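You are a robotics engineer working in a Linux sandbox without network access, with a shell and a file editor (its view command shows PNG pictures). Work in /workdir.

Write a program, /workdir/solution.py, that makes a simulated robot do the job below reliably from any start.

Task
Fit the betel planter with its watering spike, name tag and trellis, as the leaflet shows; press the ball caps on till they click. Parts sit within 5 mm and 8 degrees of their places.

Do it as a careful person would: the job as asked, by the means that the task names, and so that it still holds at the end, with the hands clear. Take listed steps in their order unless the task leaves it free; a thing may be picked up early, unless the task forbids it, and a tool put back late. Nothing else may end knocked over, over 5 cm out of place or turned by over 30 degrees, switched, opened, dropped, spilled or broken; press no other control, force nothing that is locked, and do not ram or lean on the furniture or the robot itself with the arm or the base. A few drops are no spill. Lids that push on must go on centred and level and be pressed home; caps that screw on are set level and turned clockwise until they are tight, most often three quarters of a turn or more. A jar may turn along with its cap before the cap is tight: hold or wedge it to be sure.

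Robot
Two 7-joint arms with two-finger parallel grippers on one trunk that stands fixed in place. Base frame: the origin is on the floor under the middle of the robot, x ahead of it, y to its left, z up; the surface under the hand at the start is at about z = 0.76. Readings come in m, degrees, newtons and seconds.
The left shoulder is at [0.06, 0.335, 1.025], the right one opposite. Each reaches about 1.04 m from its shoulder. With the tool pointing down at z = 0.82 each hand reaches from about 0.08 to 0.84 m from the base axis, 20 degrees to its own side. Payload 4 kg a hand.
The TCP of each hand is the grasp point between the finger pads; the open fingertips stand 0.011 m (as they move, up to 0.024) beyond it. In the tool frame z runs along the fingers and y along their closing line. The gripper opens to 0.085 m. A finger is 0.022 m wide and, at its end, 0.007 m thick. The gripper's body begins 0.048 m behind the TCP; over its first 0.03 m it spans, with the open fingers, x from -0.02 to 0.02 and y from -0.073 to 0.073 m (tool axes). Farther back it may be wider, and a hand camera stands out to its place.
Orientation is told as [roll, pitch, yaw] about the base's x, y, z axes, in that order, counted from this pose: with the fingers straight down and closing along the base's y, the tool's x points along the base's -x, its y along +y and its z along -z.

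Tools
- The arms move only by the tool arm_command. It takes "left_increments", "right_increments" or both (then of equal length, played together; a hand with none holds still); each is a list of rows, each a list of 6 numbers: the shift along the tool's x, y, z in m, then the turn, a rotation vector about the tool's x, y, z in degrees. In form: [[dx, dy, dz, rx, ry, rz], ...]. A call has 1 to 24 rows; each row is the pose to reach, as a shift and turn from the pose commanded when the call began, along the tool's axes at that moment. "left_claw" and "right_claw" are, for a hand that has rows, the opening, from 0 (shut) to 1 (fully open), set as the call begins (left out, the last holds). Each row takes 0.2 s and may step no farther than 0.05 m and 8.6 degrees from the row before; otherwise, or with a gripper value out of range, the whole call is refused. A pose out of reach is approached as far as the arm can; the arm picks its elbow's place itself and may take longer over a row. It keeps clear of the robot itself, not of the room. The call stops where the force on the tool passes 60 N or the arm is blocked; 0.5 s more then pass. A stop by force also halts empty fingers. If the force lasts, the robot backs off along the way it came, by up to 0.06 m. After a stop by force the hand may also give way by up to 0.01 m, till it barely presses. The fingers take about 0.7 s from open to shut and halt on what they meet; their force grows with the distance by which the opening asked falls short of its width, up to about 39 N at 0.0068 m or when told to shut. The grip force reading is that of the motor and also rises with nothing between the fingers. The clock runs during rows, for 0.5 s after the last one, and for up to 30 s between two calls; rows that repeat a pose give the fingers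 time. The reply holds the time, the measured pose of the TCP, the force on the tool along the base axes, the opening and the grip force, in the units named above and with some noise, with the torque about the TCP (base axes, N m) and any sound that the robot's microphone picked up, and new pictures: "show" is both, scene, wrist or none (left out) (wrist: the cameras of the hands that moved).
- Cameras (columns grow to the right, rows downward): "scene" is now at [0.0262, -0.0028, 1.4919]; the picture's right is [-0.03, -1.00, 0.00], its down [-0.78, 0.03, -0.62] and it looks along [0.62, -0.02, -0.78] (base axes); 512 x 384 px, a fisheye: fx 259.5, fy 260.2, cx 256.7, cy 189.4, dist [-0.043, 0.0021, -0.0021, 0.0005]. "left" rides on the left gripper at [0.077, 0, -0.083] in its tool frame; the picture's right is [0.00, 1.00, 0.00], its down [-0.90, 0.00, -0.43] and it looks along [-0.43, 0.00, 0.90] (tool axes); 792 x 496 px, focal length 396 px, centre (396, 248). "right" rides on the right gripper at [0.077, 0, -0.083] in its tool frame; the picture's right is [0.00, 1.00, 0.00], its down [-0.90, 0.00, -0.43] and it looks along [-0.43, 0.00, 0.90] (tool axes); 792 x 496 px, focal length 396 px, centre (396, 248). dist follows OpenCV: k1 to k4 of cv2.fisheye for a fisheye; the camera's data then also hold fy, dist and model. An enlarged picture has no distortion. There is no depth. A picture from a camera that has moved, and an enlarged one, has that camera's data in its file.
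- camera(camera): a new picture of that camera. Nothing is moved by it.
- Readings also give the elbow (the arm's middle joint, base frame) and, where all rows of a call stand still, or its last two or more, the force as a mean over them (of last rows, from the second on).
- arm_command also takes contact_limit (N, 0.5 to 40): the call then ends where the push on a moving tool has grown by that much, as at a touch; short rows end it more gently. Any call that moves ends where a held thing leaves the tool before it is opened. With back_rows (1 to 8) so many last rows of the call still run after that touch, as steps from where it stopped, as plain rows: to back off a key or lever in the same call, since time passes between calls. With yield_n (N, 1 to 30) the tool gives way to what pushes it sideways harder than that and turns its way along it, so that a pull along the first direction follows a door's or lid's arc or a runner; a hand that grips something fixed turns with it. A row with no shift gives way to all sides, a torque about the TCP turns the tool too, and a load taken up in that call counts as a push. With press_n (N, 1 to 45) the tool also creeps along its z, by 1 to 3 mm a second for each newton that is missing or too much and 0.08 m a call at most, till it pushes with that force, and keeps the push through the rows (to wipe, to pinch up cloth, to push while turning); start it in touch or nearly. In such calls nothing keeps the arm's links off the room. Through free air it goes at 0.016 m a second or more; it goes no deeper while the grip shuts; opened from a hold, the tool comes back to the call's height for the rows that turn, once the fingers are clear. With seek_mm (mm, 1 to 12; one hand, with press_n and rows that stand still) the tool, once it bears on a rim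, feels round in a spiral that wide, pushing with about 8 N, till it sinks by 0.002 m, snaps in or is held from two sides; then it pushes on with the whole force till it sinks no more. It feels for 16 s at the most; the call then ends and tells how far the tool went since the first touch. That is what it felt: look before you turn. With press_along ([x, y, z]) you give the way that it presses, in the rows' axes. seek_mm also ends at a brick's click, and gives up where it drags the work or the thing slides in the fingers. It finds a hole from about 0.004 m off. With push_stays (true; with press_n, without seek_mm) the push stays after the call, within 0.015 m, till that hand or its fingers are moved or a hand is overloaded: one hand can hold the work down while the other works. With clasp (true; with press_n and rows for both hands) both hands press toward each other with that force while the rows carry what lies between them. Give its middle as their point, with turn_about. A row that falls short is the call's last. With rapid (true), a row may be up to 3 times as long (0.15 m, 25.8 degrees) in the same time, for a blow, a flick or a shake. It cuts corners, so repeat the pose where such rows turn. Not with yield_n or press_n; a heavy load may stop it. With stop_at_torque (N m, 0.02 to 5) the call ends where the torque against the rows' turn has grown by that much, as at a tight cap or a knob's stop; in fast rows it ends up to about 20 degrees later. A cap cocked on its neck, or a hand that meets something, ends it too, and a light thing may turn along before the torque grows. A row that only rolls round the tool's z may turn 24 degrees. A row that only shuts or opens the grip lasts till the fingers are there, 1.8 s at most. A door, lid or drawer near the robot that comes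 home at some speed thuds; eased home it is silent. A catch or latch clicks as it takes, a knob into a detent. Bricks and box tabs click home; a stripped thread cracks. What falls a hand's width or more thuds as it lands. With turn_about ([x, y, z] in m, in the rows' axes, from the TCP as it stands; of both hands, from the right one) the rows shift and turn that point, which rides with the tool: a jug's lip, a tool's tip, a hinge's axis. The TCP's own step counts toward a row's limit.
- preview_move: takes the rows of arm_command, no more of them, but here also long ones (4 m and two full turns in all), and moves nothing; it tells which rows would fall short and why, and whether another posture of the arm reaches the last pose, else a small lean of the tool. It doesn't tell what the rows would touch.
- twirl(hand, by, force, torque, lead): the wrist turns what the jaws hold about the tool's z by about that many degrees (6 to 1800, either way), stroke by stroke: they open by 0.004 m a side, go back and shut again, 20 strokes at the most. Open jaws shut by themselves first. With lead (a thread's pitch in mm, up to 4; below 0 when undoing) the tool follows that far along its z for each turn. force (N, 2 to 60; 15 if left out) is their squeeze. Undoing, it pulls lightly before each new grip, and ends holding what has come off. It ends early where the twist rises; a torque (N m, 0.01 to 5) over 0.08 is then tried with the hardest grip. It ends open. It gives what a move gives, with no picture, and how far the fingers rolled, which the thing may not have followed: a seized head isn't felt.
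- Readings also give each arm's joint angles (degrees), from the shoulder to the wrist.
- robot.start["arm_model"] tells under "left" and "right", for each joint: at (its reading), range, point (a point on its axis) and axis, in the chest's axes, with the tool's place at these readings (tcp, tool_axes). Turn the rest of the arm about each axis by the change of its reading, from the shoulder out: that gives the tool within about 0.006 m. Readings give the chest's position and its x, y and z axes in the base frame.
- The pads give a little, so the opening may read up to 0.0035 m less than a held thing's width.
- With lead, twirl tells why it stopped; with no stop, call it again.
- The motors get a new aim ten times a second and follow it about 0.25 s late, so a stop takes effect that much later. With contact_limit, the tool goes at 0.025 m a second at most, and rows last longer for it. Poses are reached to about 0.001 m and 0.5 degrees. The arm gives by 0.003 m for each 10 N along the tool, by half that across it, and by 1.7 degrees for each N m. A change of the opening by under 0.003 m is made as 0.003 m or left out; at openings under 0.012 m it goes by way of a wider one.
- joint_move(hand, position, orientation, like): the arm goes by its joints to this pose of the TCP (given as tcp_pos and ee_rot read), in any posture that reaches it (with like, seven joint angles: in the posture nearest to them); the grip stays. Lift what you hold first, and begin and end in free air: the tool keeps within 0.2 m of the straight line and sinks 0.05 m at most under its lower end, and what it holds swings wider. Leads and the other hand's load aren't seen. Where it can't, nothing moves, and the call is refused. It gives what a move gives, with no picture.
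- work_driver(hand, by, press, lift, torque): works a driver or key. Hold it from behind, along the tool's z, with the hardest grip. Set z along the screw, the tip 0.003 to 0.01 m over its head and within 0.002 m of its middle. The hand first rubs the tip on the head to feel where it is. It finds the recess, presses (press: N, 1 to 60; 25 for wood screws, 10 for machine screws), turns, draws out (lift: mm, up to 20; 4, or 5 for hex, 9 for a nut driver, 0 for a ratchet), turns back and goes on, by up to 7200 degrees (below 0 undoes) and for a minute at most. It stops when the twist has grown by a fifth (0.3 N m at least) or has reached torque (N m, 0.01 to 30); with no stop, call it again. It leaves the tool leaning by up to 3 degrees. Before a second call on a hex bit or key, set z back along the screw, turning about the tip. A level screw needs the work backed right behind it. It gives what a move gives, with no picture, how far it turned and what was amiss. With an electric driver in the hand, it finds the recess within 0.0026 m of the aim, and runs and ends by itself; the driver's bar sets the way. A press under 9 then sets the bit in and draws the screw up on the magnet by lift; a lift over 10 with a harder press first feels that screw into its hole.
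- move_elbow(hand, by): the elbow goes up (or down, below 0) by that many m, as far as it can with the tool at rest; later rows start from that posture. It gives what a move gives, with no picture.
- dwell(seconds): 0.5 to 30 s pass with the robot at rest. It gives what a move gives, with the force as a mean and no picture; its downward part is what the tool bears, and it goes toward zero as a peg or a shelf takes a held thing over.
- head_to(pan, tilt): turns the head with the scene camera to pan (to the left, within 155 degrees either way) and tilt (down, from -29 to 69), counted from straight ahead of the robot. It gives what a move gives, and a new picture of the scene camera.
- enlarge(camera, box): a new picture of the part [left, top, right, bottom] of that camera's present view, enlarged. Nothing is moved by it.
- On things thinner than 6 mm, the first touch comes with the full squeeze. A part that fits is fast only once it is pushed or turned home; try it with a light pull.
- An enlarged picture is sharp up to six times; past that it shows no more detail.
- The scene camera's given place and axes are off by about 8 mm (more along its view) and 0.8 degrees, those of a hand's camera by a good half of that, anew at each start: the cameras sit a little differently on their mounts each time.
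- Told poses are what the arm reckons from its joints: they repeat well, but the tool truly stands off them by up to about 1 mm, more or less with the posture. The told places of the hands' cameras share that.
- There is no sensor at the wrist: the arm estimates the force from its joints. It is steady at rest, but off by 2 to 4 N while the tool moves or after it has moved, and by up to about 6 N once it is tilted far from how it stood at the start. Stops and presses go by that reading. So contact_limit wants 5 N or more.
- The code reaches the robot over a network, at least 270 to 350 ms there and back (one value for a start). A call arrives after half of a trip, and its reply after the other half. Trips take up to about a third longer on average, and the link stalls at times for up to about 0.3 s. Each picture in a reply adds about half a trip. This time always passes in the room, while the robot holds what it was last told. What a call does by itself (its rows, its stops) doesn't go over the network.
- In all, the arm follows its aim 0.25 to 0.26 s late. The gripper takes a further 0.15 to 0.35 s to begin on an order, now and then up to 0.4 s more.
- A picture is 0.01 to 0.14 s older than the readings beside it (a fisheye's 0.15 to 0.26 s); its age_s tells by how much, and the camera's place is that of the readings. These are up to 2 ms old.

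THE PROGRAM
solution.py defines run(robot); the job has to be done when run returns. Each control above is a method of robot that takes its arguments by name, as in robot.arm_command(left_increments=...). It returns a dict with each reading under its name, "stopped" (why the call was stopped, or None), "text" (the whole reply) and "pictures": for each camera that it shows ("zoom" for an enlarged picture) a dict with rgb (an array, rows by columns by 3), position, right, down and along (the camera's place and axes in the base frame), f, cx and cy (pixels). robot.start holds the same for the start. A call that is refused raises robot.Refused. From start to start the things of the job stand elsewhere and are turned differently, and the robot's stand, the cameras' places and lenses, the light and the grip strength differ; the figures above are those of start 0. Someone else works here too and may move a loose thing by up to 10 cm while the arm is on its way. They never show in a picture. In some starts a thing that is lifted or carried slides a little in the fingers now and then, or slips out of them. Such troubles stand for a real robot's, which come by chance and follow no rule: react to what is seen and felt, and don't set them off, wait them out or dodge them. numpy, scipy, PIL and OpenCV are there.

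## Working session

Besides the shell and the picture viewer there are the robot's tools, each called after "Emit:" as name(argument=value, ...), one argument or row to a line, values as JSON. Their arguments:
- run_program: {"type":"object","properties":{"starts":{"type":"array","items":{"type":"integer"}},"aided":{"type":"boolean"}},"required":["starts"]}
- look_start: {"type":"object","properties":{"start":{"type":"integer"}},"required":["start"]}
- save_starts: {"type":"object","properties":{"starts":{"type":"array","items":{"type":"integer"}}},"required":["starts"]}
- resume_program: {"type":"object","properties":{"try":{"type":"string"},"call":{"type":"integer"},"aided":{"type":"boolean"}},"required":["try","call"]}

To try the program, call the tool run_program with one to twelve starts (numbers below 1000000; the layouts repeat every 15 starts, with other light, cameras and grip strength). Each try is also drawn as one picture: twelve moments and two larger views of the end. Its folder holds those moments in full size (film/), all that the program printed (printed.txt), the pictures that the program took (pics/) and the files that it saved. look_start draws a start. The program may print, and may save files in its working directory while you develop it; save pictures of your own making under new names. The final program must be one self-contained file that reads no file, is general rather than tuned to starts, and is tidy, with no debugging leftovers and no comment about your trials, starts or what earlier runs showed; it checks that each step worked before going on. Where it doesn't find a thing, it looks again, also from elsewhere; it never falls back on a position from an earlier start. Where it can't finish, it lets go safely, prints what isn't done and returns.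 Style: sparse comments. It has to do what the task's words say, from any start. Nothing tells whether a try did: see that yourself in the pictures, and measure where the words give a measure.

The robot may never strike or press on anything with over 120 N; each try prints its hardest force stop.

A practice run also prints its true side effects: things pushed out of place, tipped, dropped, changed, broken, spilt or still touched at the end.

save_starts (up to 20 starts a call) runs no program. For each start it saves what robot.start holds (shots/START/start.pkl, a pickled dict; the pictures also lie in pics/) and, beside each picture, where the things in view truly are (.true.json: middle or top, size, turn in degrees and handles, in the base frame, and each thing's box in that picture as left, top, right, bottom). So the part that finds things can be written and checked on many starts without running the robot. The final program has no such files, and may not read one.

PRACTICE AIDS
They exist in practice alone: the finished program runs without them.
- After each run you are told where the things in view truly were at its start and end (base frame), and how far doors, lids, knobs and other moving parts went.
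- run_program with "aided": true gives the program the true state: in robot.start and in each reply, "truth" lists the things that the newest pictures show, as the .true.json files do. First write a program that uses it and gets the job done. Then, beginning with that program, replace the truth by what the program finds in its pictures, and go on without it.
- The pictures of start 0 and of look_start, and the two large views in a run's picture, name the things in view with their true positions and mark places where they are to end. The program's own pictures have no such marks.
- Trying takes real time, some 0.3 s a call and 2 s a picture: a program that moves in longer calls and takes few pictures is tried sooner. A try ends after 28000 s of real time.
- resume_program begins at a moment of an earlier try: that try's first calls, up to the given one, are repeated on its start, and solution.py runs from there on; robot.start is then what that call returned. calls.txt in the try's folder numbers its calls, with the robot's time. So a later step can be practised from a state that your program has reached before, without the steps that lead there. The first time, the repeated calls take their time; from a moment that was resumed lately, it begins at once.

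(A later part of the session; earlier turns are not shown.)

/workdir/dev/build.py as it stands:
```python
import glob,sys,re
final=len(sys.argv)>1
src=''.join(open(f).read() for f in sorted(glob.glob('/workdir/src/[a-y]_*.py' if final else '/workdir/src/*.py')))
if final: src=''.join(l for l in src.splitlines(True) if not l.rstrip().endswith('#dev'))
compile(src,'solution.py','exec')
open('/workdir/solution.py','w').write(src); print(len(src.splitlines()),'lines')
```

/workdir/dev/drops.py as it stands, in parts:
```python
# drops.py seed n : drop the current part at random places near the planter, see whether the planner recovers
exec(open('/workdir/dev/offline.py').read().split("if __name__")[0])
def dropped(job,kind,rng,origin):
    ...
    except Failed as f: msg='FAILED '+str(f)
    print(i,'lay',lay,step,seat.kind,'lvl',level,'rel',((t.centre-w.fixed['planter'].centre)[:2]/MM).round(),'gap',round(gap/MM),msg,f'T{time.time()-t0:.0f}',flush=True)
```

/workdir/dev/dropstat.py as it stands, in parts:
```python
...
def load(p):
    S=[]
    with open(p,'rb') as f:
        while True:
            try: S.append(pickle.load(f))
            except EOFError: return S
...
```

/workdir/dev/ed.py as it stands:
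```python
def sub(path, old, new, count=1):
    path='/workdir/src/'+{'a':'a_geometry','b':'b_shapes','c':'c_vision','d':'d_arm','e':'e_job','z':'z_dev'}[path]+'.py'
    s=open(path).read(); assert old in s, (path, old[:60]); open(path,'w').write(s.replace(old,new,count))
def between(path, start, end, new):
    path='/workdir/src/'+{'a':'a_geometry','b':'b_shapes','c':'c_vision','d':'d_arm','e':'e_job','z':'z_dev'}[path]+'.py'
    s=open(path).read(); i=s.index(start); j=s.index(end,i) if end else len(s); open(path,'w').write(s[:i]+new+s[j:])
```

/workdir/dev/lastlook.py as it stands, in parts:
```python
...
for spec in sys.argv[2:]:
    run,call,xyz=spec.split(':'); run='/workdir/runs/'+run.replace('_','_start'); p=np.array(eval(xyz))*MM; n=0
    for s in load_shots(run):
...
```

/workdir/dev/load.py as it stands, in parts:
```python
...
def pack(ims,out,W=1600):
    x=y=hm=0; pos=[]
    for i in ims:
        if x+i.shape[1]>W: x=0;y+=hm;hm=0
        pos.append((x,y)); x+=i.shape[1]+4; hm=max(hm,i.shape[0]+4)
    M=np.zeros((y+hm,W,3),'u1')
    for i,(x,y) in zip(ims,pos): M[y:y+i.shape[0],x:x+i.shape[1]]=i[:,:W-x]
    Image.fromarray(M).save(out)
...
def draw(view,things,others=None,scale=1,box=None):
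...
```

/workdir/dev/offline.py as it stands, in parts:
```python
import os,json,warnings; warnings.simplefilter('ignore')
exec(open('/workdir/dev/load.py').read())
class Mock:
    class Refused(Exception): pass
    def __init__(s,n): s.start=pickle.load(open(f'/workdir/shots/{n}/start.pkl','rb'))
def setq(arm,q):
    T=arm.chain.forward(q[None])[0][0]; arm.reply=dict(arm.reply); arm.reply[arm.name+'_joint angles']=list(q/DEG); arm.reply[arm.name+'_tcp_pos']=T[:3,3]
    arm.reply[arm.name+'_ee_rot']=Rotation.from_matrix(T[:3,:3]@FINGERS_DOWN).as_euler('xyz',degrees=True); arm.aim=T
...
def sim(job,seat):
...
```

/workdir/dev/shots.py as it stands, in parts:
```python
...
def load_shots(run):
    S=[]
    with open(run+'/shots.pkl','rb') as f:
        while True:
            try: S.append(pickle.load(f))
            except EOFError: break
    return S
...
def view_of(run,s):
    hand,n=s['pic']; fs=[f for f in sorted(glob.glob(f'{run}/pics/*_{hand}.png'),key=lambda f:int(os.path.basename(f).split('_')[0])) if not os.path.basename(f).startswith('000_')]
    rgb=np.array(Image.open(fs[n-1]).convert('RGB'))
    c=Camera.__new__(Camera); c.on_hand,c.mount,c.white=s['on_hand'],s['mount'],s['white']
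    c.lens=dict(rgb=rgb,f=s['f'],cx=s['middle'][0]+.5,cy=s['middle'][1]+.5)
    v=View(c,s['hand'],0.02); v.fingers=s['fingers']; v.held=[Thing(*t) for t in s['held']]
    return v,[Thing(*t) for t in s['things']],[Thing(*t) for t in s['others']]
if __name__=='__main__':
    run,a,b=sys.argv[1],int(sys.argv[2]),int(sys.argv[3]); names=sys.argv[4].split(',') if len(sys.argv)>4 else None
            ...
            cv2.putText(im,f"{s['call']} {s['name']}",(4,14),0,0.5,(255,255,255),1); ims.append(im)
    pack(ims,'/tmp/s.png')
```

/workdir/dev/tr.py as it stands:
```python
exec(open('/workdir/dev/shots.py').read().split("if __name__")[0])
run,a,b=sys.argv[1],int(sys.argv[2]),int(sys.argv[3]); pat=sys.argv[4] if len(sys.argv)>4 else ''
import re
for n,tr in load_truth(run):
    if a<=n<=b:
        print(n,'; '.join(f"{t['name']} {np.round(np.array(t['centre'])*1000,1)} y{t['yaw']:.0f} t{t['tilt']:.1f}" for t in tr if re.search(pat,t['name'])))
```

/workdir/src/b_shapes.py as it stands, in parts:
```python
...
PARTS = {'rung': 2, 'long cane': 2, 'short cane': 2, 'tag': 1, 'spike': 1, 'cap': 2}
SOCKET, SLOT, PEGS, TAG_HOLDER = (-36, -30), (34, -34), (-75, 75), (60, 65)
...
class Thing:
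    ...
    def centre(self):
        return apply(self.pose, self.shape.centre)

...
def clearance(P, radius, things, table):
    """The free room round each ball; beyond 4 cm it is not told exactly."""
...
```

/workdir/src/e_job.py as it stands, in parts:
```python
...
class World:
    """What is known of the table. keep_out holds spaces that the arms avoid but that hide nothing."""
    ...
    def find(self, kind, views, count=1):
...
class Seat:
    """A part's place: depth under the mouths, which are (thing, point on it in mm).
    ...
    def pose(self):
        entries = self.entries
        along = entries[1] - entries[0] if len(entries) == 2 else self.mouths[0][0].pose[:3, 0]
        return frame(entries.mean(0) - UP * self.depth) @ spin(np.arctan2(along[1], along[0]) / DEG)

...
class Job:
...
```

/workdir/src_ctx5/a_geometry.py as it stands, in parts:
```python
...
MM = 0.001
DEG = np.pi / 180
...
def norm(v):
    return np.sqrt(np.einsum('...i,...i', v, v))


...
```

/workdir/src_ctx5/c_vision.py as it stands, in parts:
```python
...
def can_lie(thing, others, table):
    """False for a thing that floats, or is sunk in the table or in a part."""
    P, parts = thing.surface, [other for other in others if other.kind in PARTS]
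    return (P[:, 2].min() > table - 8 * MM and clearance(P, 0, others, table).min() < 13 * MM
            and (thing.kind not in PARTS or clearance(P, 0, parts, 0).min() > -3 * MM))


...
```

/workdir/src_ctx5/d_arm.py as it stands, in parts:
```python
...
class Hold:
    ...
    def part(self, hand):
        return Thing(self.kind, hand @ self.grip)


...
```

Emit:
run_program(
  starts=[60,61,62,63,64,65,66,67,68,70,71,74],
  aided=true,
)

```text
start 60: the program ran to its end; ended at 647 s after 277 calls; force stops 0; side effects: none; picture: runs/026_start60/film.png
truly, at the start (base frame, m): betel planter middle [0.612, -0.053, 0.854], turned -61.0 degrees; long cane middle [0.615, 0.346, 0.839], turned -91.0 degrees; rung middle [0.525, -0.373, 0.782], turned -86.0 degrees; short cane middle [0.525, 0.348, 0.812], turned -91.0 degrees; long cane middle [0.613, 0.261, 0.839], turned -91.0 degrees; rung middle [0.585, -0.369, 0.782], turned -86.0 degrees; short cane middle [0.523, 0.263, 0.812], turned -91.0 degrees; watering spike middle [0.45, -0.431, 0.794], turned 64.0 degrees; name tag middle [0.664, -0.423, 0.807], turned -86.0 degrees; ball cap middle [0.567, 0.162, 0.78], turned 145.0 degrees; ball cap middle [0.479, 0.41, 0.78], turned -30.0 degrees; cane board middle [0.553, 0.263, 0.775], turned -91.0 degrees; rung board middle [0.595, -0.368, 0.782], turned -86.0 degrees
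truly, at the end (base frame, m): betel planter middle [0.612, -0.053, 0.854], turned -61.0 degrees; long cane middle [0.616, 0.15, 0.839], turned -65.0 degrees; rung middle [0.569, -0.221, 0.773], turned -98.0 degrees; short cane middle [0.526, 0.232, 0.777], turned -143.0 degrees; long cane middle [0.63, 0.239, 0.777], turned -11.0 degrees; rung middle [0.468, -0.194, 0.77], turned -57.0 degrees; short cane middle [0.638, 0.083, 0.769], turned -65.0 degrees; watering spike middle [0.444, -0.269, 0.774], turned -85.0 degrees; name tag middle [0.697, -0.242, 0.77], turned -109.0 degrees; ball cap middle [0.121, -0.111, 0.057], turned -16.0 degrees; ball cap middle [0.48, 0.412, 0.78], turned 26.0 degrees; cane board middle [0.553, 0.263, 0.775], turned -91.0 degrees

start 61: the program ran to its end; ended at 484 s after 210 calls; force stops 0; side effects: trellis ball1 on the floor; picture: runs/026_start61/film.png
truly, at the start (base frame, m): betel planter middle [0.651, 0.049, 0.854], turned 134.0 degrees; long cane middle [0.63, 0.435, 0.839], turned -90.0 degrees; rung middle [0.487, -0.271, 0.782], turned -88.0 degrees; short cane middle [0.54, 0.435, 0.812], turned -90.0 degrees; long cane middle [0.63, 0.35, 0.839], turned -90.0 degrees; rung middle [0.547, -0.268, 0.782], turned -88.0 degrees; short cane middle [0.54, 0.35, 0.812], turned -90.0 degrees; watering spike middle [0.685, -0.31, 0.794], turned 21.0 degrees; name tag middle [0.625, -0.325, 0.807], turned -88.0 degrees; ball cap middle [0.703, 0.298, 0.775], turned -10.0 degrees; ball cap middle [0.633, 0.498, 0.78], turned -157.0 degrees; cane board middle [0.57, 0.35, 0.775], turned -90.0 degrees; rung board middle [0.557, -0.268, 0.782], turned -88.0 degrees
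truly, at the end (base frame, m): betel planter middle [0.651, 0.049, 0.854], turned 134.0 degrees; long cane middle [0.636, 0.261, 0.839], turned -102.0 degrees; rung middle [0.552, -0.097, 0.77], turned -152.0 degrees; short cane middle [0.67, 0.161, 0.769], turned -113.0 degrees; long cane middle [0.631, 0.303, 0.839], turned -76.0 degrees; rung middle [0.547, -0.269, 0.782], turned -88.0 degrees; short cane middle [0.602, 0.172, 0.805], turned -84.0 degrees; watering spike middle [0.712, -0.176, 0.774], turned -112.0 degrees; name tag middle [0.674, -0.23, 0.77], turned -104.0 degrees; ball cap middle [0.703, 0.298, 0.775], turned -10.0 degrees; cane board middle [0.57, 0.35, 0.775], turned -90.0 degrees

start 62: the program ran to its end; ended at 595 s after 265 calls; force stops 0; side effects: none; picture: runs/026_start62/film.png
truly, at the start (base frame, m): betel planter middle [0.707, 0.144, 0.854], turned -68.0 degrees; long cane middle [0.735, 0.538, 0.839], turned -91.0 degrees; rung middle [0.611, -0.179, 0.782], turned -85.0 degrees; short cane middle [0.645, 0.54, 0.812], turned -91.0 degrees; long cane middle [0.733, 0.453, 0.839], turned -91.0 degrees; rung middle [0.671, -0.174, 0.782], turned -85.0 degrees; short cane middle [0.643, 0.455, 0.812], turned -91.0 degrees; watering spike middle [0.816, -0.09, 0.774], turned -76.0 degrees; name tag middle [0.751, -0.228, 0.807], turned -85.0 degrees; ball cap middle [0.625, 0.586, 0.78], turned 93.0 degrees; ball cap middle [0.846, 0.31, 0.772], turned -139.0 degrees; cane board middle [0.673, 0.455, 0.775], turned -91.0 degrees
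truly, at the end (base frame, m): betel planter middle [0.707, 0.144, 0.854], turned -68.0 degrees; long cane middle [0.724, 0.292, 0.832], turned -75.0 degrees; rung middle [0.625, -0.043, 0.774], turned -74.0 degrees; short cane middle [0.645, 0.261, 0.769], turned -54.0 degrees; long cane middle [0.721, 0.354, 0.839], turned -103.0 degrees; rung middle [0.687, -0.028, 0.819], turned -92.0 degrees; short cane middle [0.693, 0.443, 0.777], turned -168.0 degrees; watering spike middle [0.694, 0.005, 0.774], turned -15.0 degrees; name tag middle [0.776, -0.042, 0.772], turned -100.0 degrees; ball cap middle [0.722, 0.319, 0.78], turned 39.0 degrees; ball cap middle [0.846, 0.31, 0.772], turned -139.0 degrees; cane board middle [0.671, 0.455, 0.775], turned -91.0 degrees; leaflet middle [1.008, 0.135, 0.893], turned -81.0 degrees

start 63: the program ran to its end; ended at 607 s after 266 calls; force stops 0; side effects: none; picture: runs/026_start63/film.png
truly, at the start (base frame, m): betel planter middle [0.764, 0.032, 0.854], turned -17.0 degrees; long cane middle [0.721, 0.428, 0.839], turned -82.0 degrees; rung middle [0.62, -0.247, 0.782], turned -90.0 degrees; short cane middle [0.632, 0.416, 0.812], turned -82.0 degrees; long cane middle [0.733, 0.344, 0.839], turned -82.0 degrees; rung middle [0.68, -0.247, 0.782], turned -90.0 degrees; short cane middle [0.644, 0.332, 0.812], turned -82.0 degrees; watering spike middle [0.551, -0.198, 0.794], turned -85.0 degrees; name tag middle [0.755, -0.307, 0.807], turned -90.0 degrees; ball cap middle [0.713, 0.241, 0.78], turned -160.0 degrees; ball cap middle [0.609, 0.251, 0.78], turned -48.0 degrees
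truly, at the end (base frame, m): betel planter middle [0.764, 0.032, 0.854], turned -17.0 degrees; long cane middle [0.743, 0.221, 0.839], turned -102.0 degrees; rung middle [0.66, -0.173, 0.779], turned -148.0 degrees; short cane middle [0.685, 0.277, 0.812], turned -118.0 degrees; long cane middle [0.747, 0.178, 0.832], turned -37.0 degrees; rung middle [0.715, -0.213, 0.784], turned -119.0 degrees; short cane middle [0.663, 0.12, 0.768], turned 93.0 degrees; watering spike middle [0.663, -0.123, 0.782], turned -46.0 degrees; name tag middle [0.868, -0.273, 0.762], turned -62.0 degrees; ball cap middle [0.732, 0.241, 0.779], turned -39.0 degrees; ball cap middle [0.692, 0.073, 0.846], turned -21.0 degrees; cane board middle [0.673, 0.336, 0.775], turned -82.0 degrees; rung board middle [0.69, -0.247, 0.782], turned -90.0 degrees

start 64: the program ran to its end; ended at 610 s after 267 calls; force stops 0; side effects: none; picture: runs/026_start64/film.png
truly, at the start (base frame, m): betel planter middle [0.634, 0.058, 0.854], turned -150.0 degrees; long cane middle [0.716, 0.415, 0.839], turned -93.0 degrees; rung middle [0.552, -0.238, 0.782], turned -86.0 degrees; short cane middle [0.626, 0.419, 0.812], turned -93.0 degrees; long cane middle [0.712, 0.33, 0.839], turned -93.0 degrees; rung middle [0.612, -0.234, 0.782], turned -86.0 degrees; short cane middle [0.622, 0.334, 0.812], turned -93.0 degrees; watering spike middle [0.701, -0.358, 0.802], turned 140.0 degrees; name tag middle [0.69, -0.289, 0.807], turned -86.0 degrees; ball cap middle [0.574, 0.387, 0.78], turned 154.0 degrees; ball cap middle [0.579, 0.242, 0.78], turned 86.0 degrees; rung board middle [0.622, -0.233, 0.782], turned -86.0 degrees
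truly, at the end (base frame, m): betel planter middle [0.634, 0.058, 0.854], turned -150.0 degrees; long cane middle [0.689, 0.293, 0.839], turned -91.0 degrees; rung middle [0.533, -0.128, 0.776], turned -80.0 degrees; short cane middle [0.674, 0.307, 0.777], turned 150.0 degrees; long cane middle [0.657, 0.165, 0.832], turned -106.0 degrees; rung middle [0.611, -0.234, 0.782], turned -87.0 degrees; short cane middle [0.629, 0.321, 0.777], turned 156.0 degrees; watering spike middle [0.703, -0.235, 0.782], turned -173.0 degrees; name tag middle [0.677, -0.234, 0.77], turned -12.0 degrees; ball cap middle [0.678, 0.166, 0.772], turned -140.0 degrees; ball cap middle [0.623, 0.157, 0.775], turned -77.0 degrees; cane board middle [0.651, 0.332, 0.775], turned -92.0 degrees; leaflet middle [0.952, 0.03, 0.893], turned -93.0 degrees

start 65: the program ran to its end; ended at 619 s after 275 calls; force stops 0; side effects: none; picture: runs/026_start65/film.png
truly, at the start (base frame, m): betel planter middle [0.707, 0.107, 0.854], turned 34.0 degrees; long cane middle [0.662, 0.517, 0.839], turned -89.0 degrees; rung middle [0.548, -0.192, 0.782], turned -87.0 degrees; short cane middle [0.572, 0.515, 0.812], turned -89.0 degrees; long cane middle [0.664, 0.432, 0.839], turned -89.0 degrees; rung middle [0.608, -0.189, 0.782], turned -87.0 degrees; short cane middle [0.574, 0.43, 0.812], turned -89.0 degrees; watering spike middle [0.687, -0.092, 0.802], turned -156.0 degrees; name tag middle [0.686, -0.246, 0.807], turned -87.0 degrees; ball cap middle [0.609, 0.341, 0.78], turned -161.0 degrees; ball cap middle [0.621, 0.291, 0.78], turned -103.0 degrees; rung board middle [0.618, -0.189, 0.782], turned -87.0 degrees
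truly, at the end (base frame, m): betel planter middle [0.707, 0.107, 0.854], turned 34.0 degrees; long cane middle [0.67, 0.475, 0.839], turned -69.0 degrees; rung middle [0.63, -0.038, 0.779], turned -25.0 degrees; short cane middle [0.706, 0.25, 0.769], turned -79.0 degrees; long cane middle [0.68, 0.32, 0.839], turned -85.0 degrees; rung middle [0.676, -0.047, 0.776], turned -121.0 degrees; short cane middle [0.618, 0.168, 0.769], turned 155.0 degrees; watering spike middle [0.744, -0.007, 0.774], turned -139.0 degrees; name tag middle [0.648, -0.047, 0.77], turned -108.0 degrees; ball cap middle [0.598, 0.346, 0.78], turned 176.0 degrees; ball cap middle [0.63, 0.365, 0.78], turned 173.0 degrees; cane board middle [0.604, 0.431, 0.775], turned -89.0 degrees

start 66: the program ran to its end; ended at 652 s after 279 calls; force stops 0; side effects: none; picture: runs/026_start66/film.png
truly, at the start (base frame, m): betel planter middle [0.659, 0.16, 0.854], turned -16.0 degrees; long cane middle [0.672, 0.565, 0.839], turned -86.0 degrees; rung middle [0.577, -0.16, 0.782], turned -75.0 degrees; short cane middle [0.583, 0.559, 0.812], turned -86.0 degrees; long cane middle [0.678, 0.48, 0.839], turned -86.0 degrees; rung middle [0.635, -0.144, 0.782], turned -75.0 degrees; short cane middle [0.588, 0.474, 0.812], turned -86.0 degrees; watering spike middle [0.597, -0.007, 0.802], turned 102.0 degrees; name tag middle [0.723, -0.182, 0.807], turned -75.0 degrees; ball cap middle [0.677, 0.608, 0.78], turned -155.0 degrees; ball cap middle [0.637, 0.545, 0.78], turned 175.0 degrees; cane board middle [0.618, 0.476, 0.775], turned -86.0 degrees; rung board middle [0.645, -0.142, 0.782], turned -75.0 degrees
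truly, at the end (base frame, m): betel planter middle [0.659, 0.16, 0.854], turned -16.0 degrees; long cane middle [0.679, 0.516, 0.839], turned -68.0 degrees; rung middle [0.585, -0.006, 0.772], turned -128.0 degrees; short cane middle [0.548, 0.355, 0.777], turned -77.0 degrees; long cane middle [0.575, 0.249, 0.769], turned 95.0 degrees; rung middle [0.625, 0.048, 0.775], turned -32.0 degrees; short cane middle [0.546, 0.267, 0.769], turned 100.0 degrees; watering spike middle [0.555, 0.023, 0.774], turned -172.0 degrees; name tag middle [0.747, -0.099, 0.77], turned -70.0 degrees; ball cap middle [0.677, 0.607, 0.78], turned -99.0 degrees; ball cap middle [0.807, 0.46, 0.771], turned 100.0 degrees; cane board middle [0.618, 0.476, 0.775], turned -86.0 degrees; fresh betel leaf middle [0.871, 0.554, 0.765], its own corners [[0.847, 0.498, 0.764], [0.905, 0.504, 0.765], [0.875, 0.62, 0.764], [0.871, 0.619, 0.764]], 100% lying open; napkin middle [0.86, 0.785, 0.762], its own corners [[0.783, 0.853, 0.761], [0.782, 0.846, 0.762], [0.787, 0.848, 0.763], [0.789, 0.85, 0.764]], 27% lying open; steel thali middle [0.92, 0.56, 0.771], turned -90.0 degrees; fresh betel leaf middle [0.949, 0.594, 0.765], its own corners [[0.891, 0.611, 0.764], [0.906, 0.552, 0.766], [0.962, 0.562, 0.765], [0.945, 0.628, 0.764]], 100% lying open

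start 67: the program ran to its end; ended at 633 s after 289 calls; force stops 0; side effects: none; picture: runs/026_start67/film.png
truly, at the start (base frame, m): betel planter middle [0.6, 0.056, 0.854], turned -139.0 degrees; long cane middle [0.662, 0.48, 0.839], turned -96.0 degrees; rung middle [0.486, -0.249, 0.782], turned -93.0 degrees; short cane middle [0.573, 0.489, 0.812], turned -96.0 degrees; long cane middle [0.653, 0.395, 0.839], turned -96.0 degrees; rung middle [0.546, -0.252, 0.782], turned -93.0 degrees; short cane middle [0.563, 0.405, 0.812], turned -96.0 degrees; watering spike middle [0.661, -0.208, 0.802], turned -112.0 degrees; name tag middle [0.618, -0.316, 0.807], turned -93.0 degrees; ball cap middle [0.552, 0.359, 0.78], turned 39.0 degrees; ball cap middle [0.439, 0.441, 0.771], turned 66.0 degrees; cane board middle [0.593, 0.402, 0.775], turned -96.0 degrees
truly, at the end (base frame, m): betel planter middle [0.6, 0.056, 0.854], turned -139.0 degrees; long cane middle [0.651, 0.413, 0.839], turned -81.0 degrees; rung middle [0.494, -0.083, 0.771], turned -76.0 degrees; short cane middle [0.585, 0.375, 0.812], turned -62.0 degrees; long cane middle [0.613, 0.182, 0.832], turned -138.0 degrees; rung middle [0.557, -0.156, 0.778], turned -88.0 degrees; short cane middle [0.642, 0.305, 0.777], turned -103.0 degrees; watering spike middle [0.645, -0.148, 0.802], turned -106.0 degrees; name tag middle [0.662, -0.074, 0.762], turned -67.0 degrees; ball cap middle [0.532, 0.192, 0.772], turned -22.0 degrees; ball cap middle [0.516, 0.294, 0.779], turned 10.0 degrees; cane board middle [0.593, 0.402, 0.775], turned -96.0 degrees

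start 68: the program ran to its end; ended at 545 s after 244 calls; force stops 0; side effects: trellis ball1 on the floor; picture: runs/026_start68/film.png
truly, at the start (base frame, m): betel planter middle [0.594, 0.001, 0.854], turned -35.0 degrees; long cane middle [0.628, 0.426, 0.839], turned -94.0 degrees; rung middle [0.488, -0.349, 0.782], turned -89.0 degrees; short cane middle [0.538, 0.432, 0.812], turned -94.0 degrees; long cane middle [0.623, 0.341, 0.839], turned -94.0 degrees; rung middle [0.548, -0.348, 0.782], turned -89.0 degrees; short cane middle [0.533, 0.347, 0.812], turned -94.0 degrees; watering spike middle [0.639, -0.236, 0.802], turned -152.0 degrees; name tag middle [0.624, -0.407, 0.807], turned -89.0 degrees; ball cap middle [0.637, 0.23, 0.78], turned 106.0 degrees; ball cap middle [0.494, 0.406, 0.78], turned -34.0 degrees; cane board middle [0.563, 0.345, 0.775], turned -94.0 degrees; rung board middle [0.558, -0.348, 0.782], turned -89.0 degrees
truly, at the end (base frame, m): betel planter middle [0.594, 0.001, 0.854], turned -35.0 degrees; long cane middle [0.712, 0.336, 0.783], turned -82.0 degrees; rung middle [0.52, -0.208, 0.773], turned -40.0 degrees; short cane middle [0.556, 0.146, 0.769], turned 1.0 degrees; long cane middle [0.661, 0.07, 0.769], turned -132.0 degrees; rung middle [0.553, -0.161, 0.775], turned -95.0 degrees; short cane middle [0.608, 0.24, 0.777], turned -55.0 degrees; watering spike middle [0.593, -0.226, 0.782], turned -141.0 degrees; name tag middle [0.586, -0.291, 0.77], turned -1.0 degrees; ball cap middle [0.639, 0.231, 0.78], turned 49.0 degrees; ball cap middle [0.096, 0.662, 0.012], turned -168.0 degrees; cane board middle [0.562, 0.345, 0.775], turned -94.0 degrees

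start 70: the program ran to its end; ended at 694 s after 309 calls; force stops 0; side effects: none; picture: runs/026_start70/film.png
truly, at the start (base frame, m): betel planter middle [0.653, 0.004, 0.854], turned 39.0 degrees; long cane middle [0.618, 0.43, 0.839], turned -89.0 degrees; rung middle [0.521, -0.349, 0.782], turned -93.0 degrees; short cane middle [0.528, 0.429, 0.812], turned -89.0 degrees; long cane middle [0.619, 0.345, 0.839], turned -89.0 degrees; rung middle [0.581, -0.351, 0.782], turned -93.0 degrees; short cane middle [0.529, 0.344, 0.812], turned -89.0 degrees; watering spike middle [0.689, -0.415, 0.802], turned -93.0 degrees; name tag middle [0.653, -0.415, 0.807], turned -93.0 degrees; ball cap middle [0.484, 0.446, 0.78], turned -97.0 degrees; ball cap middle [0.567, 0.215, 0.78], turned 108.0 degrees; cane board middle [0.559, 0.344, 0.775], turned -89.0 degrees; rung board middle [0.591, -0.352, 0.782], turned -93.0 degrees
truly, at the end (base frame, m): betel planter middle [0.703, 0.039, 0.854], turned 39.0 degrees; long cane middle [0.618, 0.324, 0.839], turned -116.0 degrees; rung middle [0.554, -0.189, 0.771], turned -98.0 degrees; short cane middle [0.516, 0.254, 0.777], turned 56.0 degrees; long cane middle [0.757, 0.224, 0.768], turned -8.0 degrees; rung middle [0.611, -0.21, 0.772], turned -81.0 degrees; short cane middle [0.573, 0.092, 0.769], turned -51.0 degrees; watering spike middle [0.646, -0.149, 0.774], turned 164.0 degrees; name tag middle [0.614, -0.421, 0.776], turned -1.0 degrees; ball cap middle [0.775, 0.215, 0.775], turned 148.0 degrees; ball cap middle [0.545, 0.005, 0.771], turned 117.0 degrees; leaflet middle [0.921, 0.036, 0.893], turned -90.0 degrees; cane board middle [0.558, 0.344, 0.775], turned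 -89.0 degrees; fresh betel leaf middle [0.821, 0.404, 0.765], its own corners [[0.797, 0.348, 0.764], [0.855, 0.354, 0.765], [0.825, 0.47, 0.764], [0.821, 0.469, 0.764]], 100% lying open; fresh betel leaf middle [0.897, 0.366, 0.765], its own corners [[0.859, 0.405, 0.765], [0.845, 0.356, 0.766], [0.902, 0.34, 0.765], [0.916, 0.387, 0.764]], 100% lying open; steel thali middle [0.87, 0.41, 0.771], turned -90.0 degrees

start 71: the program ran to its end; ended at 588 s after 264 calls; force stops 0; side effects: none; picture: runs/026_start71/film.png
truly, at the start (base frame, m): betel planter middle [0.672, 0.143, 0.854], turned 127.0 degrees; long cane middle [0.631, 0.533, 0.839], turned -90.0 degrees; rung middle [0.516, -0.147, 0.782], turned -89.0 degrees; short cane middle [0.541, 0.532, 0.812], turned -90.0 degrees; long cane middle [0.632, 0.448, 0.839], turned -90.0 degrees; rung middle [0.576, -0.146, 0.782], turned -89.0 degrees; short cane middle [0.542, 0.447, 0.812], turned -90.0 degrees; watering spike middle [0.682, -0.031, 0.802], turned 58.0 degrees; name tag middle [0.652, -0.205, 0.807], turned -89.0 degrees; ball cap middle [0.491, 0.379, 0.78], turned 168.0 degrees; ball cap middle [0.6, 0.392, 0.78], turned -103.0 degrees; cane board middle [0.572, 0.447, 0.775], turned -90.0 degrees; rung board middle [0.586, -0.146, 0.782], turned -89.0 degrees
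truly, at the end (base frame, m): betel planter middle [0.672, 0.143, 0.854], turned 127.0 degrees; long cane middle [0.642, 0.357, 0.839], turned -102.0 degrees; rung middle [0.548, 0.002, 0.772], turned -120.0 degrees; short cane middle [0.596, 0.356, 0.812], turned -100.0 degrees; long cane middle [0.637, 0.402, 0.839], turned -73.0 degrees; rung middle [0.58, -0.007, 0.772], turned -123.0 degrees; short cane middle [0.615, 0.268, 0.804], turned -83.0 degrees; watering spike middle [0.505, 0.047, 0.774], turned 69.0 degrees; name tag middle [0.702, -0.132, 0.769], turned -90.0 degrees; ball cap middle [0.617, 0.346, 0.783], turned 115.0 degrees; ball cap middle [0.601, 0.392, 0.78], turned -46.0 degrees; cane board middle [0.572, 0.447, 0.775], turned -89.0 degrees

start 74: the program ran to its end; ended at 544 s after 246 calls; force stops 0; side effects: none; picture: runs/026_start74/film.png
truly, at the start (base frame, m): betel planter middle [0.657, 0.154, 0.854], turned -93.0 degrees; long cane middle [0.693, 0.562, 0.839], turned -97.0 degrees; rung middle [0.577, -0.156, 0.782], turned -97.0 degrees; short cane middle [0.603, 0.573, 0.812], turned -97.0 degrees; long cane middle [0.682, 0.477, 0.839], turned -97.0 degrees; rung middle [0.636, -0.164, 0.782], turned -97.0 degrees; short cane middle [0.592, 0.489, 0.812], turned -97.0 degrees; watering spike middle [0.737, -0.265, 0.802], turned 156.0 degrees; name tag middle [0.703, -0.232, 0.807], turned -97.0 degrees; ball cap middle [0.734, 0.319, 0.771], turned 40.0 degrees; ball cap middle [0.602, 0.407, 0.78], turned -147.0 degrees; cane board middle [0.622, 0.485, 0.775], turned -97.0 degrees
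truly, at the end (base frame, m): betel planter middle [0.657, 0.154, 0.854], turned -93.0 degrees; long cane middle [0.798, 0.43, 0.769], turned -151.0 degrees; rung middle [0.567, -0.052, 0.772], turned -126.0 degrees; short cane middle [0.594, 0.273, 0.769], turned -57.0 degrees; long cane middle [0.733, 0.28, 0.768], turned -124.0 degrees; rung middle [0.636, -0.164, 0.782], turned -97.0 degrees; short cane middle [0.662, 0.304, 0.769], turned 61.0 degrees; watering spike middle [0.687, -0.173, 0.782], turned 158.0 degrees; name tag middle [0.636, -0.055, 0.77], turned -109.0 degrees; ball cap middle [0.734, 0.319, 0.771], turned 40.0 degrees; ball cap middle [0.649, 0.208, 0.847], turned 21.0 degrees; cane board middle [0.622, 0.485, 0.775], turned -97.0 degrees; fresh betel leaf middle [0.947, 0.516, 0.765], its own corners [[0.909, 0.555, 0.765], [0.895, 0.505, 0.766], [0.952, 0.49, 0.765], [0.966, 0.537, 0.764]], 100% lying open; steel thali middle [0.92, 0.56, 0.771], turned -90.0 degrees; leaflet middle [0.943, 0.187, 0.893], turned -87.0 degrees; napkin middle [0.86, 0.785, 0.762], its own corners [[0.783, 0.853, 0.761], [0.782, 0.846, 0.762], [0.787, 0.848, 0.763], [0.789, 0.85, 0.764]], 27% lying open
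```

```bash
cd /workdir && python dev/build.py && cat > dev/dropset.py <<'EOF'
exec(open('/workdir/dev/shots.py').read().split("if __name__")[0])
def loadall(p):
    S=[]
    with open(p,'rb') as f:
        while True:
            try: S.append(pickle.load(f))
            except EOFError: return S
def samples(pat='026_start*'):
    for run in sorted(glob.glob('/workdir/runs/'+pat)):
        S=load_shots(run)
        for i,d in enumerate(loadall(run+'/drops.pkl')):
            d.update(run=run,name=run[-2:]+'.'+str(i),start=int(run.split('start')[1]),shots=[s for s in S if s['name']=='look' and d['calls'][0]<s['call']<=d['calls'][1]])
            d['true']=d['truth'][-1] if d['truth'] else None
            new=[Thing(k,p) for k,p in d['after'] if k==d['kind'] and not any(k==k2 and np.allclose(p,p2) for k2,p2 in d['before'])]
            d['found']=min(new,key=lambda t:norm(t.centre-d['true']['centre'])) if new and d['true'] else None
            yield d
if __name__=='__main__':
    n=0; bad=[]
    for d in samples():
        n+=1; t,f=d['true'],d['found']
        if not t: print(d['name'],d['kind'],'no truth'); continue
        if not f: print(d['name'],d['kind'],'NOT FOUND',t['centre'],t['tilt']); bad.append(d); continue
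        tilt=np.arccos(f.pose[2,2].clip(-1,1))/DEG; e=(f.centre-t['centre'])/MM
        if d['kind']=='rung': tilt=min(tilt,180-tilt); t['tilt']=min(t['tilt'],180-t['tilt'])
        if abs(tilt-t['tilt'])>5 or (norm(e)>3 and t['tilt']<1) or norm(e)>9: print(d['name'],d['kind'],'err',e.round(1),'tilt',round(tilt),t['tilt']); bad.append(d)
    print(n); ims=[]
    for d in bad:
        if d['true']['centre'][2]<.7: continue
        v,_,others=view_of(d['run'],d['shots'][min(1,len(d['shots'])-1)])
        im=draw(v,[d['found']] if d['found'] else [],others,box=(np.array(d['true']['centre']),.1,225)); cv2.putText(im,d['name']+' '+d['kind'],(4,14),0,0.5,(255,255,0),1); ims.append(im)
    pack(ims,'/tmp/s.png')
EOF
python dev/dropset.py; grep -h -E "FAILED|stopped" runs/026_*/log.txt | cut -c1-150; python dev/tr.py runs/026_start70 0 400 planter | awk '{k=$4 $5; if(k!=p) print; p=k}'
```

```text
1653 lines
60.3 long cane err [ 14.2  89.3 -63.4] tilt 90 0
60.4 rung err [1.1 0.7 1.4] tilt 11 5
60.8 cap NOT FOUND [0.121, -0.111, 0.057] 79
61.4 rung err [  -4.7 -171.3   12.5] tilt 0 6
64.4 rung err [  78.4 -106.8    7.2] tilt 0 6
66.5 rung err [-40.3 -53.8  -4.2] tilt 4 7
66.8 cap err [-4.8 -0.1 -1.1] tilt 0 96
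68.4 rung err [-33.1 -48.7  -3.9] tilt 0 7
68.7 cap NOT FOUND [0.096, 0.662, 0.012] 96
70.5 rung err [ 58.8 -21.4   0.1] tilt 0 4
71.2 long cane err [ 1.6 -1.  -2.4] tilt 0 0
71.3 long cane err [ 1.5 -1.2 -3.3] tilt 0 0
71.5 rung err [-31.5  10.2   0.3] tilt 0 0
71.6 short cane err [ 1.9 -1.1 -3.8] tilt 0 0
71.7 short cane err [ 2.8 -1.  -2.3] tilt 0 0
74.4 rung err [  69.1 -111.5   10. ] tilt 0 0
106
[249   574s] FAILED the cap lies otherwise than was thought
[278   649s] FAILED the cap lies otherwise than was thought
[ 46   126s] FAILED the spike is not where it was
[245   542s] FAILED the cap lies otherwise than was thought
1 betel planter [653.   4. 854.] y39 t0.0
260 betel planter [703.  39. 854.] y39 t0.0
```

View /tmp/s.png

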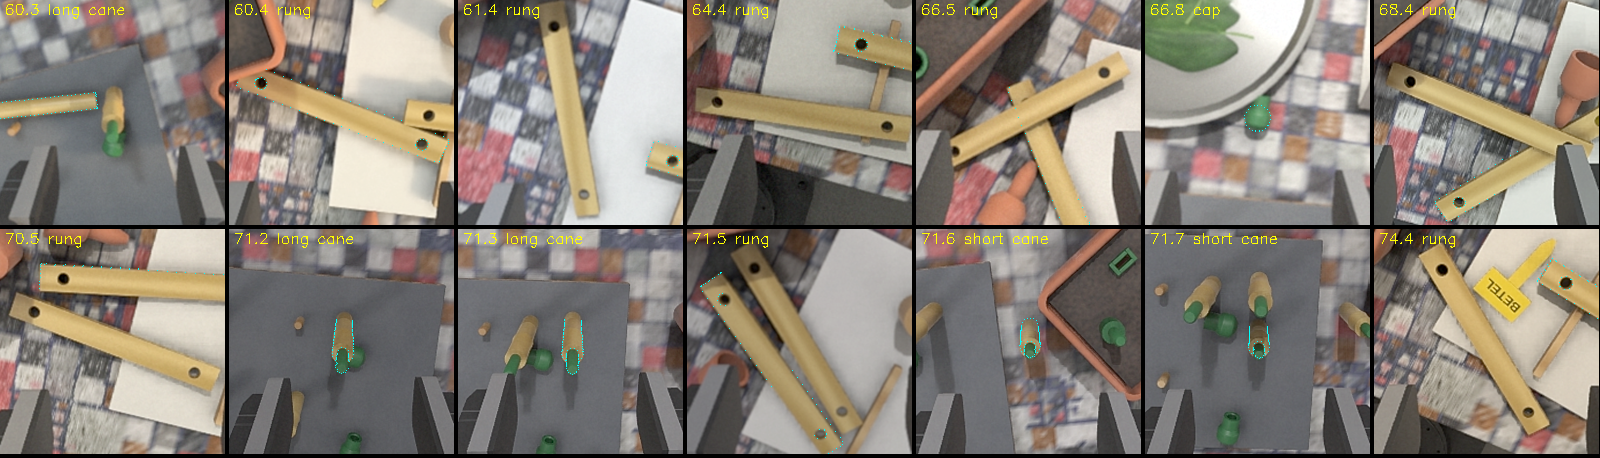

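```bash
cd /workdir && grep -E "find rung|gone\? rung|COLLECT rung|calibration" runs/026_start{61,64,74,66,68,70,71}/log.txt | cut -c10-170
```

```text
start61/log.txt:[ 37    88s] calibration [ 0.41 -1.93  3.39  5.28 -4.73  0.89  0.85  0.58 -0.26  3.56  0.42 -0.61 -3.73] 0.42 34
start61/log.txt:[ 37    88s] find rung 0.84 [ 487.6 -270.4  781.8] t0 0.83 [ 547.6 -268.2  782.3] t0
start61/log.txt:[160   378s] find rung 0.82 [ 547.3 -268.3  782.5] t0
start61/log.txt:[160   378s] COLLECT rung [0.552, -0.097, 0.77] 6
start64/log.txt:[ 36    81s] calibration [-0.37  3.51  5.66  0.24  2.36 -1.95 -0.68  1.37  0.81 -0.7  -2.52 -7.89  1.38] 0.47 34
start64/log.txt:[ 36    81s] find rung 0.86 [ 551.1 -238.5  781.9] t0 0.84 [ 611.3 -234.8  781.9] t0
start64/log.txt:[161   379s] find rung 0.77 [ 611.4 -234.8  783.2] t0
start64/log.txt:[161   379s] COLLECT rung [0.533, -0.128, 0.776] 6
start74/log.txt:[ 36    80s] calibration [-0.37  2.15 -0.77  6.6   5.28  4.17 -3.79  1.88 -4.37 -1.22 -0.77 -1.19 -2.9 ] 0.35 39
start74/log.txt:[ 36    80s] find rung 0.86 [ 576.4 -156.8  781.6] t0 0.86 [ 635.9 -164.1  781.8] t0
start74/log.txt:[165   371s] find rung 0.86 [ 636.1 -163.5  782. ] t0
start74/log.txt:[165   371s] COLLECT rung [0.567, -0.052, 0.772] 180
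start66/log.txt:[ 36    84s] calibration [ -0.39   1.95  -1.91 -11.32  -1.98   4.95   4.21   4.26   4.65  -4.36  -0.48   2.03   0.94] 0.35 35
start66/log.txt:[ 36    84s] find rung 0.85 [ 577.7 -160.4  781.7] t1 0.83 [ 635.5 -144.6  781.4] t0
start66/log.txt:[167   398s] find rung 0.83 [586.2  -6.  772.6] t0
start66/log.txt:[167   398s] COLLECT rung [0.586, -0.006, 0.772] 180
start66/log.txt:[189   448s] find rung 0.74 [584.7  -5.8 770.8] t4
start66/log.txt:[189   448s] COLLECT rung [0.625, 0.048, 0.775] 7
start66/log.txt:[215   503s] gone? rung 0.54
start66/log.txt:[238   553s] gone? rung 0.53
start68/log.txt:[ 38    88s] calibration [-0.23  2.4   0.46 -0.88 -1.68  2.23 -0.49  6.29  1.68 -7.77  3.74 -0.48 -0.43] 0.54 31
start68/log.txt:[ 38    88s] find rung 0.87 [ 486.7 -350.5  782.5] t0 0.85 [ 547.  -349.7  782.3] t0
start68/log.txt:[146   340s] find rung 0.75 [ 518.9 -209.9  774.4] t4
start68/log.txt:[146   340s] COLLECT rung [0.519, -0.208, 0.773] 4
start68/log.txt:[170   391s] find rung 0.76 [ 519.9 -209.7  771.1] t0
start68/log.txt:[170   391s] COLLECT rung [0.553, -0.161, 0.775] 7
start70/log.txt:[ 38    89s] calibration [ 0.16  3.28 -2.54 -7.67  6.27  1.3  -0.86 -1.21 -1.84  1.82  0.8  -1.55  2.66] 0.56 35
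start70/log.txt:[ 38    89s] find rung 0.84 [ 581.7 -352.   782.2] t0 0.84 [ 521.6 -349.3  782.3] t0
start70/log.txt:[169   392s] find rung 0.80 [ 610.4 -212.9  771.9] t0
start70/log.txt:[169   392s] COLLECT rung [0.609, -0.213, 0.772] 0
start70/log.txt:[193   444s] find rung 0.80 [ 612.8 -210.4  771.1] t0
start70/log.txt:[193   444s] COLLECT rung [0.554, -0.189, 0.771] 176
start71/log.txt:[ 36    82s] calibration [ 0.18  0.09 -4.8  -6.43 -5.38 -1.02  4.31  2.6   2.95 -4.86 -0.43 -2.12  0.33] 0.53 37
start71/log.txt:[ 36    82s] find rung 0.87 [ 516.5 -146.5  782.1] t0 0.84 [ 576.4 -145.7  782.3] t0
start71/log.txt:[168   383s] find rung 0.83 [549.6   2.8 772.4] t0
start71/log.txt:[168   383s] COLLECT rung [0.549, 0.002, 0.772] 180
start71/log.txt:[191   432s] gone? rung 0.18
start71/log.txt:[191   432s] find rung 0.81 [548.5   3.2 772.3] t0
start71/log.txt:[191   432s] COLLECT rung [0.58, -0.007, 0.772] 0
start71/log.txt:[217   485s] find rung 0.81 [581.2  -8.1 770.3] t0
```

```bash
cd /workdir && python - <<'EOF'
exec(open('dev/ed.py').read())
between('c',"def can_lie(thing, others, table):","def find(",'''def can_lie(thing, others, table):
    """False for a thing that floats, or is sunk in the table or in a part."""
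    P, parts = thing.surface, [other for other in others if other.kind in PARTS and thing.kind in PARTS]
    return (P[:, 2].min() > table - 8 * MM and clearance(P, 0, others, table).min() < 13 * MM
            and clearance(P, 0, parts, 0).min() > -3 * MM and clearance(thing.centre[None], 0, parts, 0)[0] > 0)


''')
EOF
cat > dev/dropplan.py <<'EOF'
exec(open('/workdir/dev/offline.py').read().split("\nif __name__")[0])
_s=open('/workdir/dev/dropset.py').read().split("\nif __name__")[0].split('\n',1)[1]
exec(open('/workdir/dev/shots.py').read().split("if __name__")[0].split("load.py').read())")[1]); exec(_s)
def scene(d,first):
    m=Mock(0); m.start=pickle.load(open(d['run']+'/start.pkl','rb')); job=Job(m); w=job.world; w.table=d['table']; w.keep_out={}
    for k,p in d['before']:
        t=Thing(k,p)
        if k in PARTS:
            if any(k==k2 and np.allclose(p,p2) for k2,p2 in first): w.loose.append(t)
        elif k in('leaflet','clutter'): w.keep_out[k]=t
        else: w.fixed[k]=t
    for a in job.arms: setq(a,np.radians([-58,1,-13,95,1,78,-10]))
    planter=w.fixed['planter']
    far_first = sorted(PEGS, key=lambda x: -x * planter.pose[0, 0])
    lower = [Seat('long cane', 25, (planter, (x, 0, 115))) for x in far_first]
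    joints = [(seat.part, (0, 0, 143)) for seat in lower]
    upper = [Seat('short cane', 25, joint) for joint in joints]
    tips = [(seat.part, (0, 0, 89)) for seat in upper]
    job.seats = [Seat('spike', 35, (planter, (*SOCKET, 80))), Seat('tag', 40.5, (planter, (*SLOT, 80.5))),*lower, Seat('rung', 33, *joints), *upper, Seat('rung', 19, *tips),*(Seat('cap', 11, tip) for tip in tips)]
    mine=[s for s in job.seats if s.kind==d['kind']]; left=sum(p.kind==d['kind'] for p in w.loose)
    seat=mine[0] if left else mine[-1]
    for s in job.seats[:job.seats.index(seat)]: s.part.pose=s.pose; w.mounted.append(s.part)
    if d['kind']=='short cane' or d['kind']=='cap': pass
    return job,seat
def refind(d,job):
    views=[view_of(d['run'],s)[0] for s in d['shots']]
    w=World(); w.table=d['table']; w.fixed=job.world.fixed; w.loose=[Thing(k,p) for k,p in d['before'] if k in PARTS]
    return w.find(d['kind'],views,1)
def cases():
    first={}
    for d in samples():
        first.setdefault(d['run'],d['before'])
        if d['true'] and d['true']['centre'][2]>.7: yield d,first[d['run']]
if __name__=='__main__':
    a=sys.argv[1:]
    for i,(d,first) in enumerate(cases()):
        if (a[0] in '01' and i%2!=int(a[0])) or (a[0] not in '01' and d['name'] not in a): continue
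        job,seat=scene(d,first); w=job.world; t0=time.time()
        f=refind(d,job)
        if not f or norm(f[0].centre-d['true']['centre'])>.012: print(d['name'],d['kind'],'NOT FOUND',flush=True); continue
        others=[p for p in w.loose if p.kind==seat.kind]
        for p in others: p.kind='other'
        w.loose.append(f[0])
        try: msg=sim(job,seat)
        except Failed as e: msg='FAILED '+str(e)
        print(d['name'],d['kind'],d['true']['tilt'],msg,f'T{time.time()-t0:.0f}',flush=True)
EOF
(python dev/dropplan.py 0 > /tmp/p0.txt 2>&1 &) ; python dev/dropplan.py 1 > /tmp/p1.txt 2>&1; echo finished
```

```text
Still running in the background as job /tmp/bash_jobs.1000/57e1852573b3 (pid 8574).
```

```bash
cd /workdir; pgrep -fa dropplan; wc -l /tmp/p0.txt /tmp/p1.txt; cat /tmp/p0.txt /tmp/p1.txt | sort | grep -E "NO |NOT|FAILED|LAID|Error|Trace"
```

```text
  52 /tmp/p0.txt
  52 /tmp/p1.txt
 104 total
60.1 tag 103 rW c16.1 t100 s2 LAID t90 rW c13.5 t-40 s22 LAID t0 r c2.0 t-10 s22 76s T77
60.6 short cane 90 NO PLAN T28
60.7 short cane 90 l c8.9 t90 s2 LAID t90 r c6.2 t120 s21 15s T16
61.0 spike 73 r c4.8 t110 s2 LAID t73 l c3.6 t70 s22 17s T18
61.1 tag 90 l c18.6 t60 s2 LAID t90 lW c16.6 t80 s22 h12 LAID t0 l c5.9 t50 s22 25s T25
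61.5 short cane 90 NO PLAN T37
62.0 spike 73 NO PLAN T48
62.1 tag 104 rW c15.3 t140 s2 LAID t90 lW c16.1 t90 s22 h12 LAID t0 rW c6.0 t20 s22 30s T31
62.4 rung 30 NO PLAN T31
62.6 short cane 90 NO PLAN T54
62.7 short cane 90 l c9.8 t-90 s2 LAID t90 l c4.5 t-70 s22 10s T11
63.1 tag 90 rW c15.1 t-120 s2 LAID t90 rW c15.8 t80 s22 h12 LAID t0 rW c7.3 t50 s22 21s T22
63.5 rung NOT FOUND
63.6 short cane 90 l c10.1 t-100 s2 LAID t90 l c4.8 t-90 s22 16s T17
63.8 cap 80 NO PLAN T79
64.1 tag 90 rW c16.8 t70 s22 LAID t0 r c2.3 t20 s22 9s T10
65.1 tag 90 rW c12.6 t50 s22 LAID t0 r c6.5 t30 s22 h26 15s T15
65.6 short cane 90 l c8.4 t140 s2 LAID t90 l c4.6 t90 s22 12s T13
65.7 short cane 90 l c8.4 t90 s2 LAID t90 l c5.9 t110 s21 15s T16
66.1 tag 102 r c15.2 t110 s2 LAID t90 rW c15.2 t80 s22 h12 LAID t0 rW c6.6 t30 s22 22s T23
66.5 rung NOT FOUND
67.1 tag 90 rW c16.5 t-100 s2 LAID t90 lW c12.4 t60 s22 LAID t0 r c2.1 t-40 s22 40s T41
68.0 tag 90 r c15.6 t-80 s2 LAID t90 rW c15.0 t50 s22 LAID t0 r c2.0 t10 s22 31s T32
68.1 long cane 90 NO PLAN T48
68.5 short cane 90 FAILED the left arm has no free way T7
68.6 short cane 90 l c8.3 t90 s2 LAID t90 l c4.3 t70 s22 12s T13
70.1 tag 88 NO PLAN T40
70.7 short cane 90 NO PLAN T34
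70.8 cap 78 NO PLAN T46
70.9 cap 180 l c7.8 t-120 s2 LAID t96 l c3.1 t-40 s22 Pl2 7s T8
71.1 tag 100 rW c14.7 t-110 s2 LAID t90 rW c16.8 t80 s22 h12 LAID t0 l c3.4 t40 s22 17s T18
71.8 cap 142 FAILED the left arm has no free way T37
74.0 spike 73 r c7.8 t-70 s2 LAID t73 r c2.6 t-60 s22 20s T22
74.1 tag 90 NO PLAN T42
74.2 long cane 90 l c10.9 t100 s2 LAID t90 l c4.0 t60 s22 22s T23
74.3 long cane 90 l c9.4 t140 s1 LAID t90 l c7.3 t100 s21 24s T24
74.5 short cane 90 NO PLAN T40
74.6 short cane 90 NO PLAN T43
74.7 cap 96 NO PLAN T87
```

```bash
cd /workdir; cat > /tmp/view.py <<'EOF'
exec(open('/workdir/dev/dropset.py').read().split("\nif __name__")[0])
ims=[]
for d in samples():
    if d['name'] in sys.argv[1:]:
        v,_,others=view_of(d['run'],d['shots'][min(1,len(d['shots'])-1)])
        im=draw(v,[d['found']] if d['found'] else [],others,box=(np.array(d['true']['centre']),.13,262)); cv2.putText(im,d['name']+' '+d['kind'],(4,14),0,0.5,(255,255,0),1); ims.append(im)
pack(ims,'/tmp/s.png')
EOF
python /tmp/view.py 60.6 61.5 62.0 62.4 62.6 63.8 68.1 68.5 70.1 70.7 70.8 71.8 74.1 74.5 74.6 74.7 63.5 66.5
```

```text
(no output)
```

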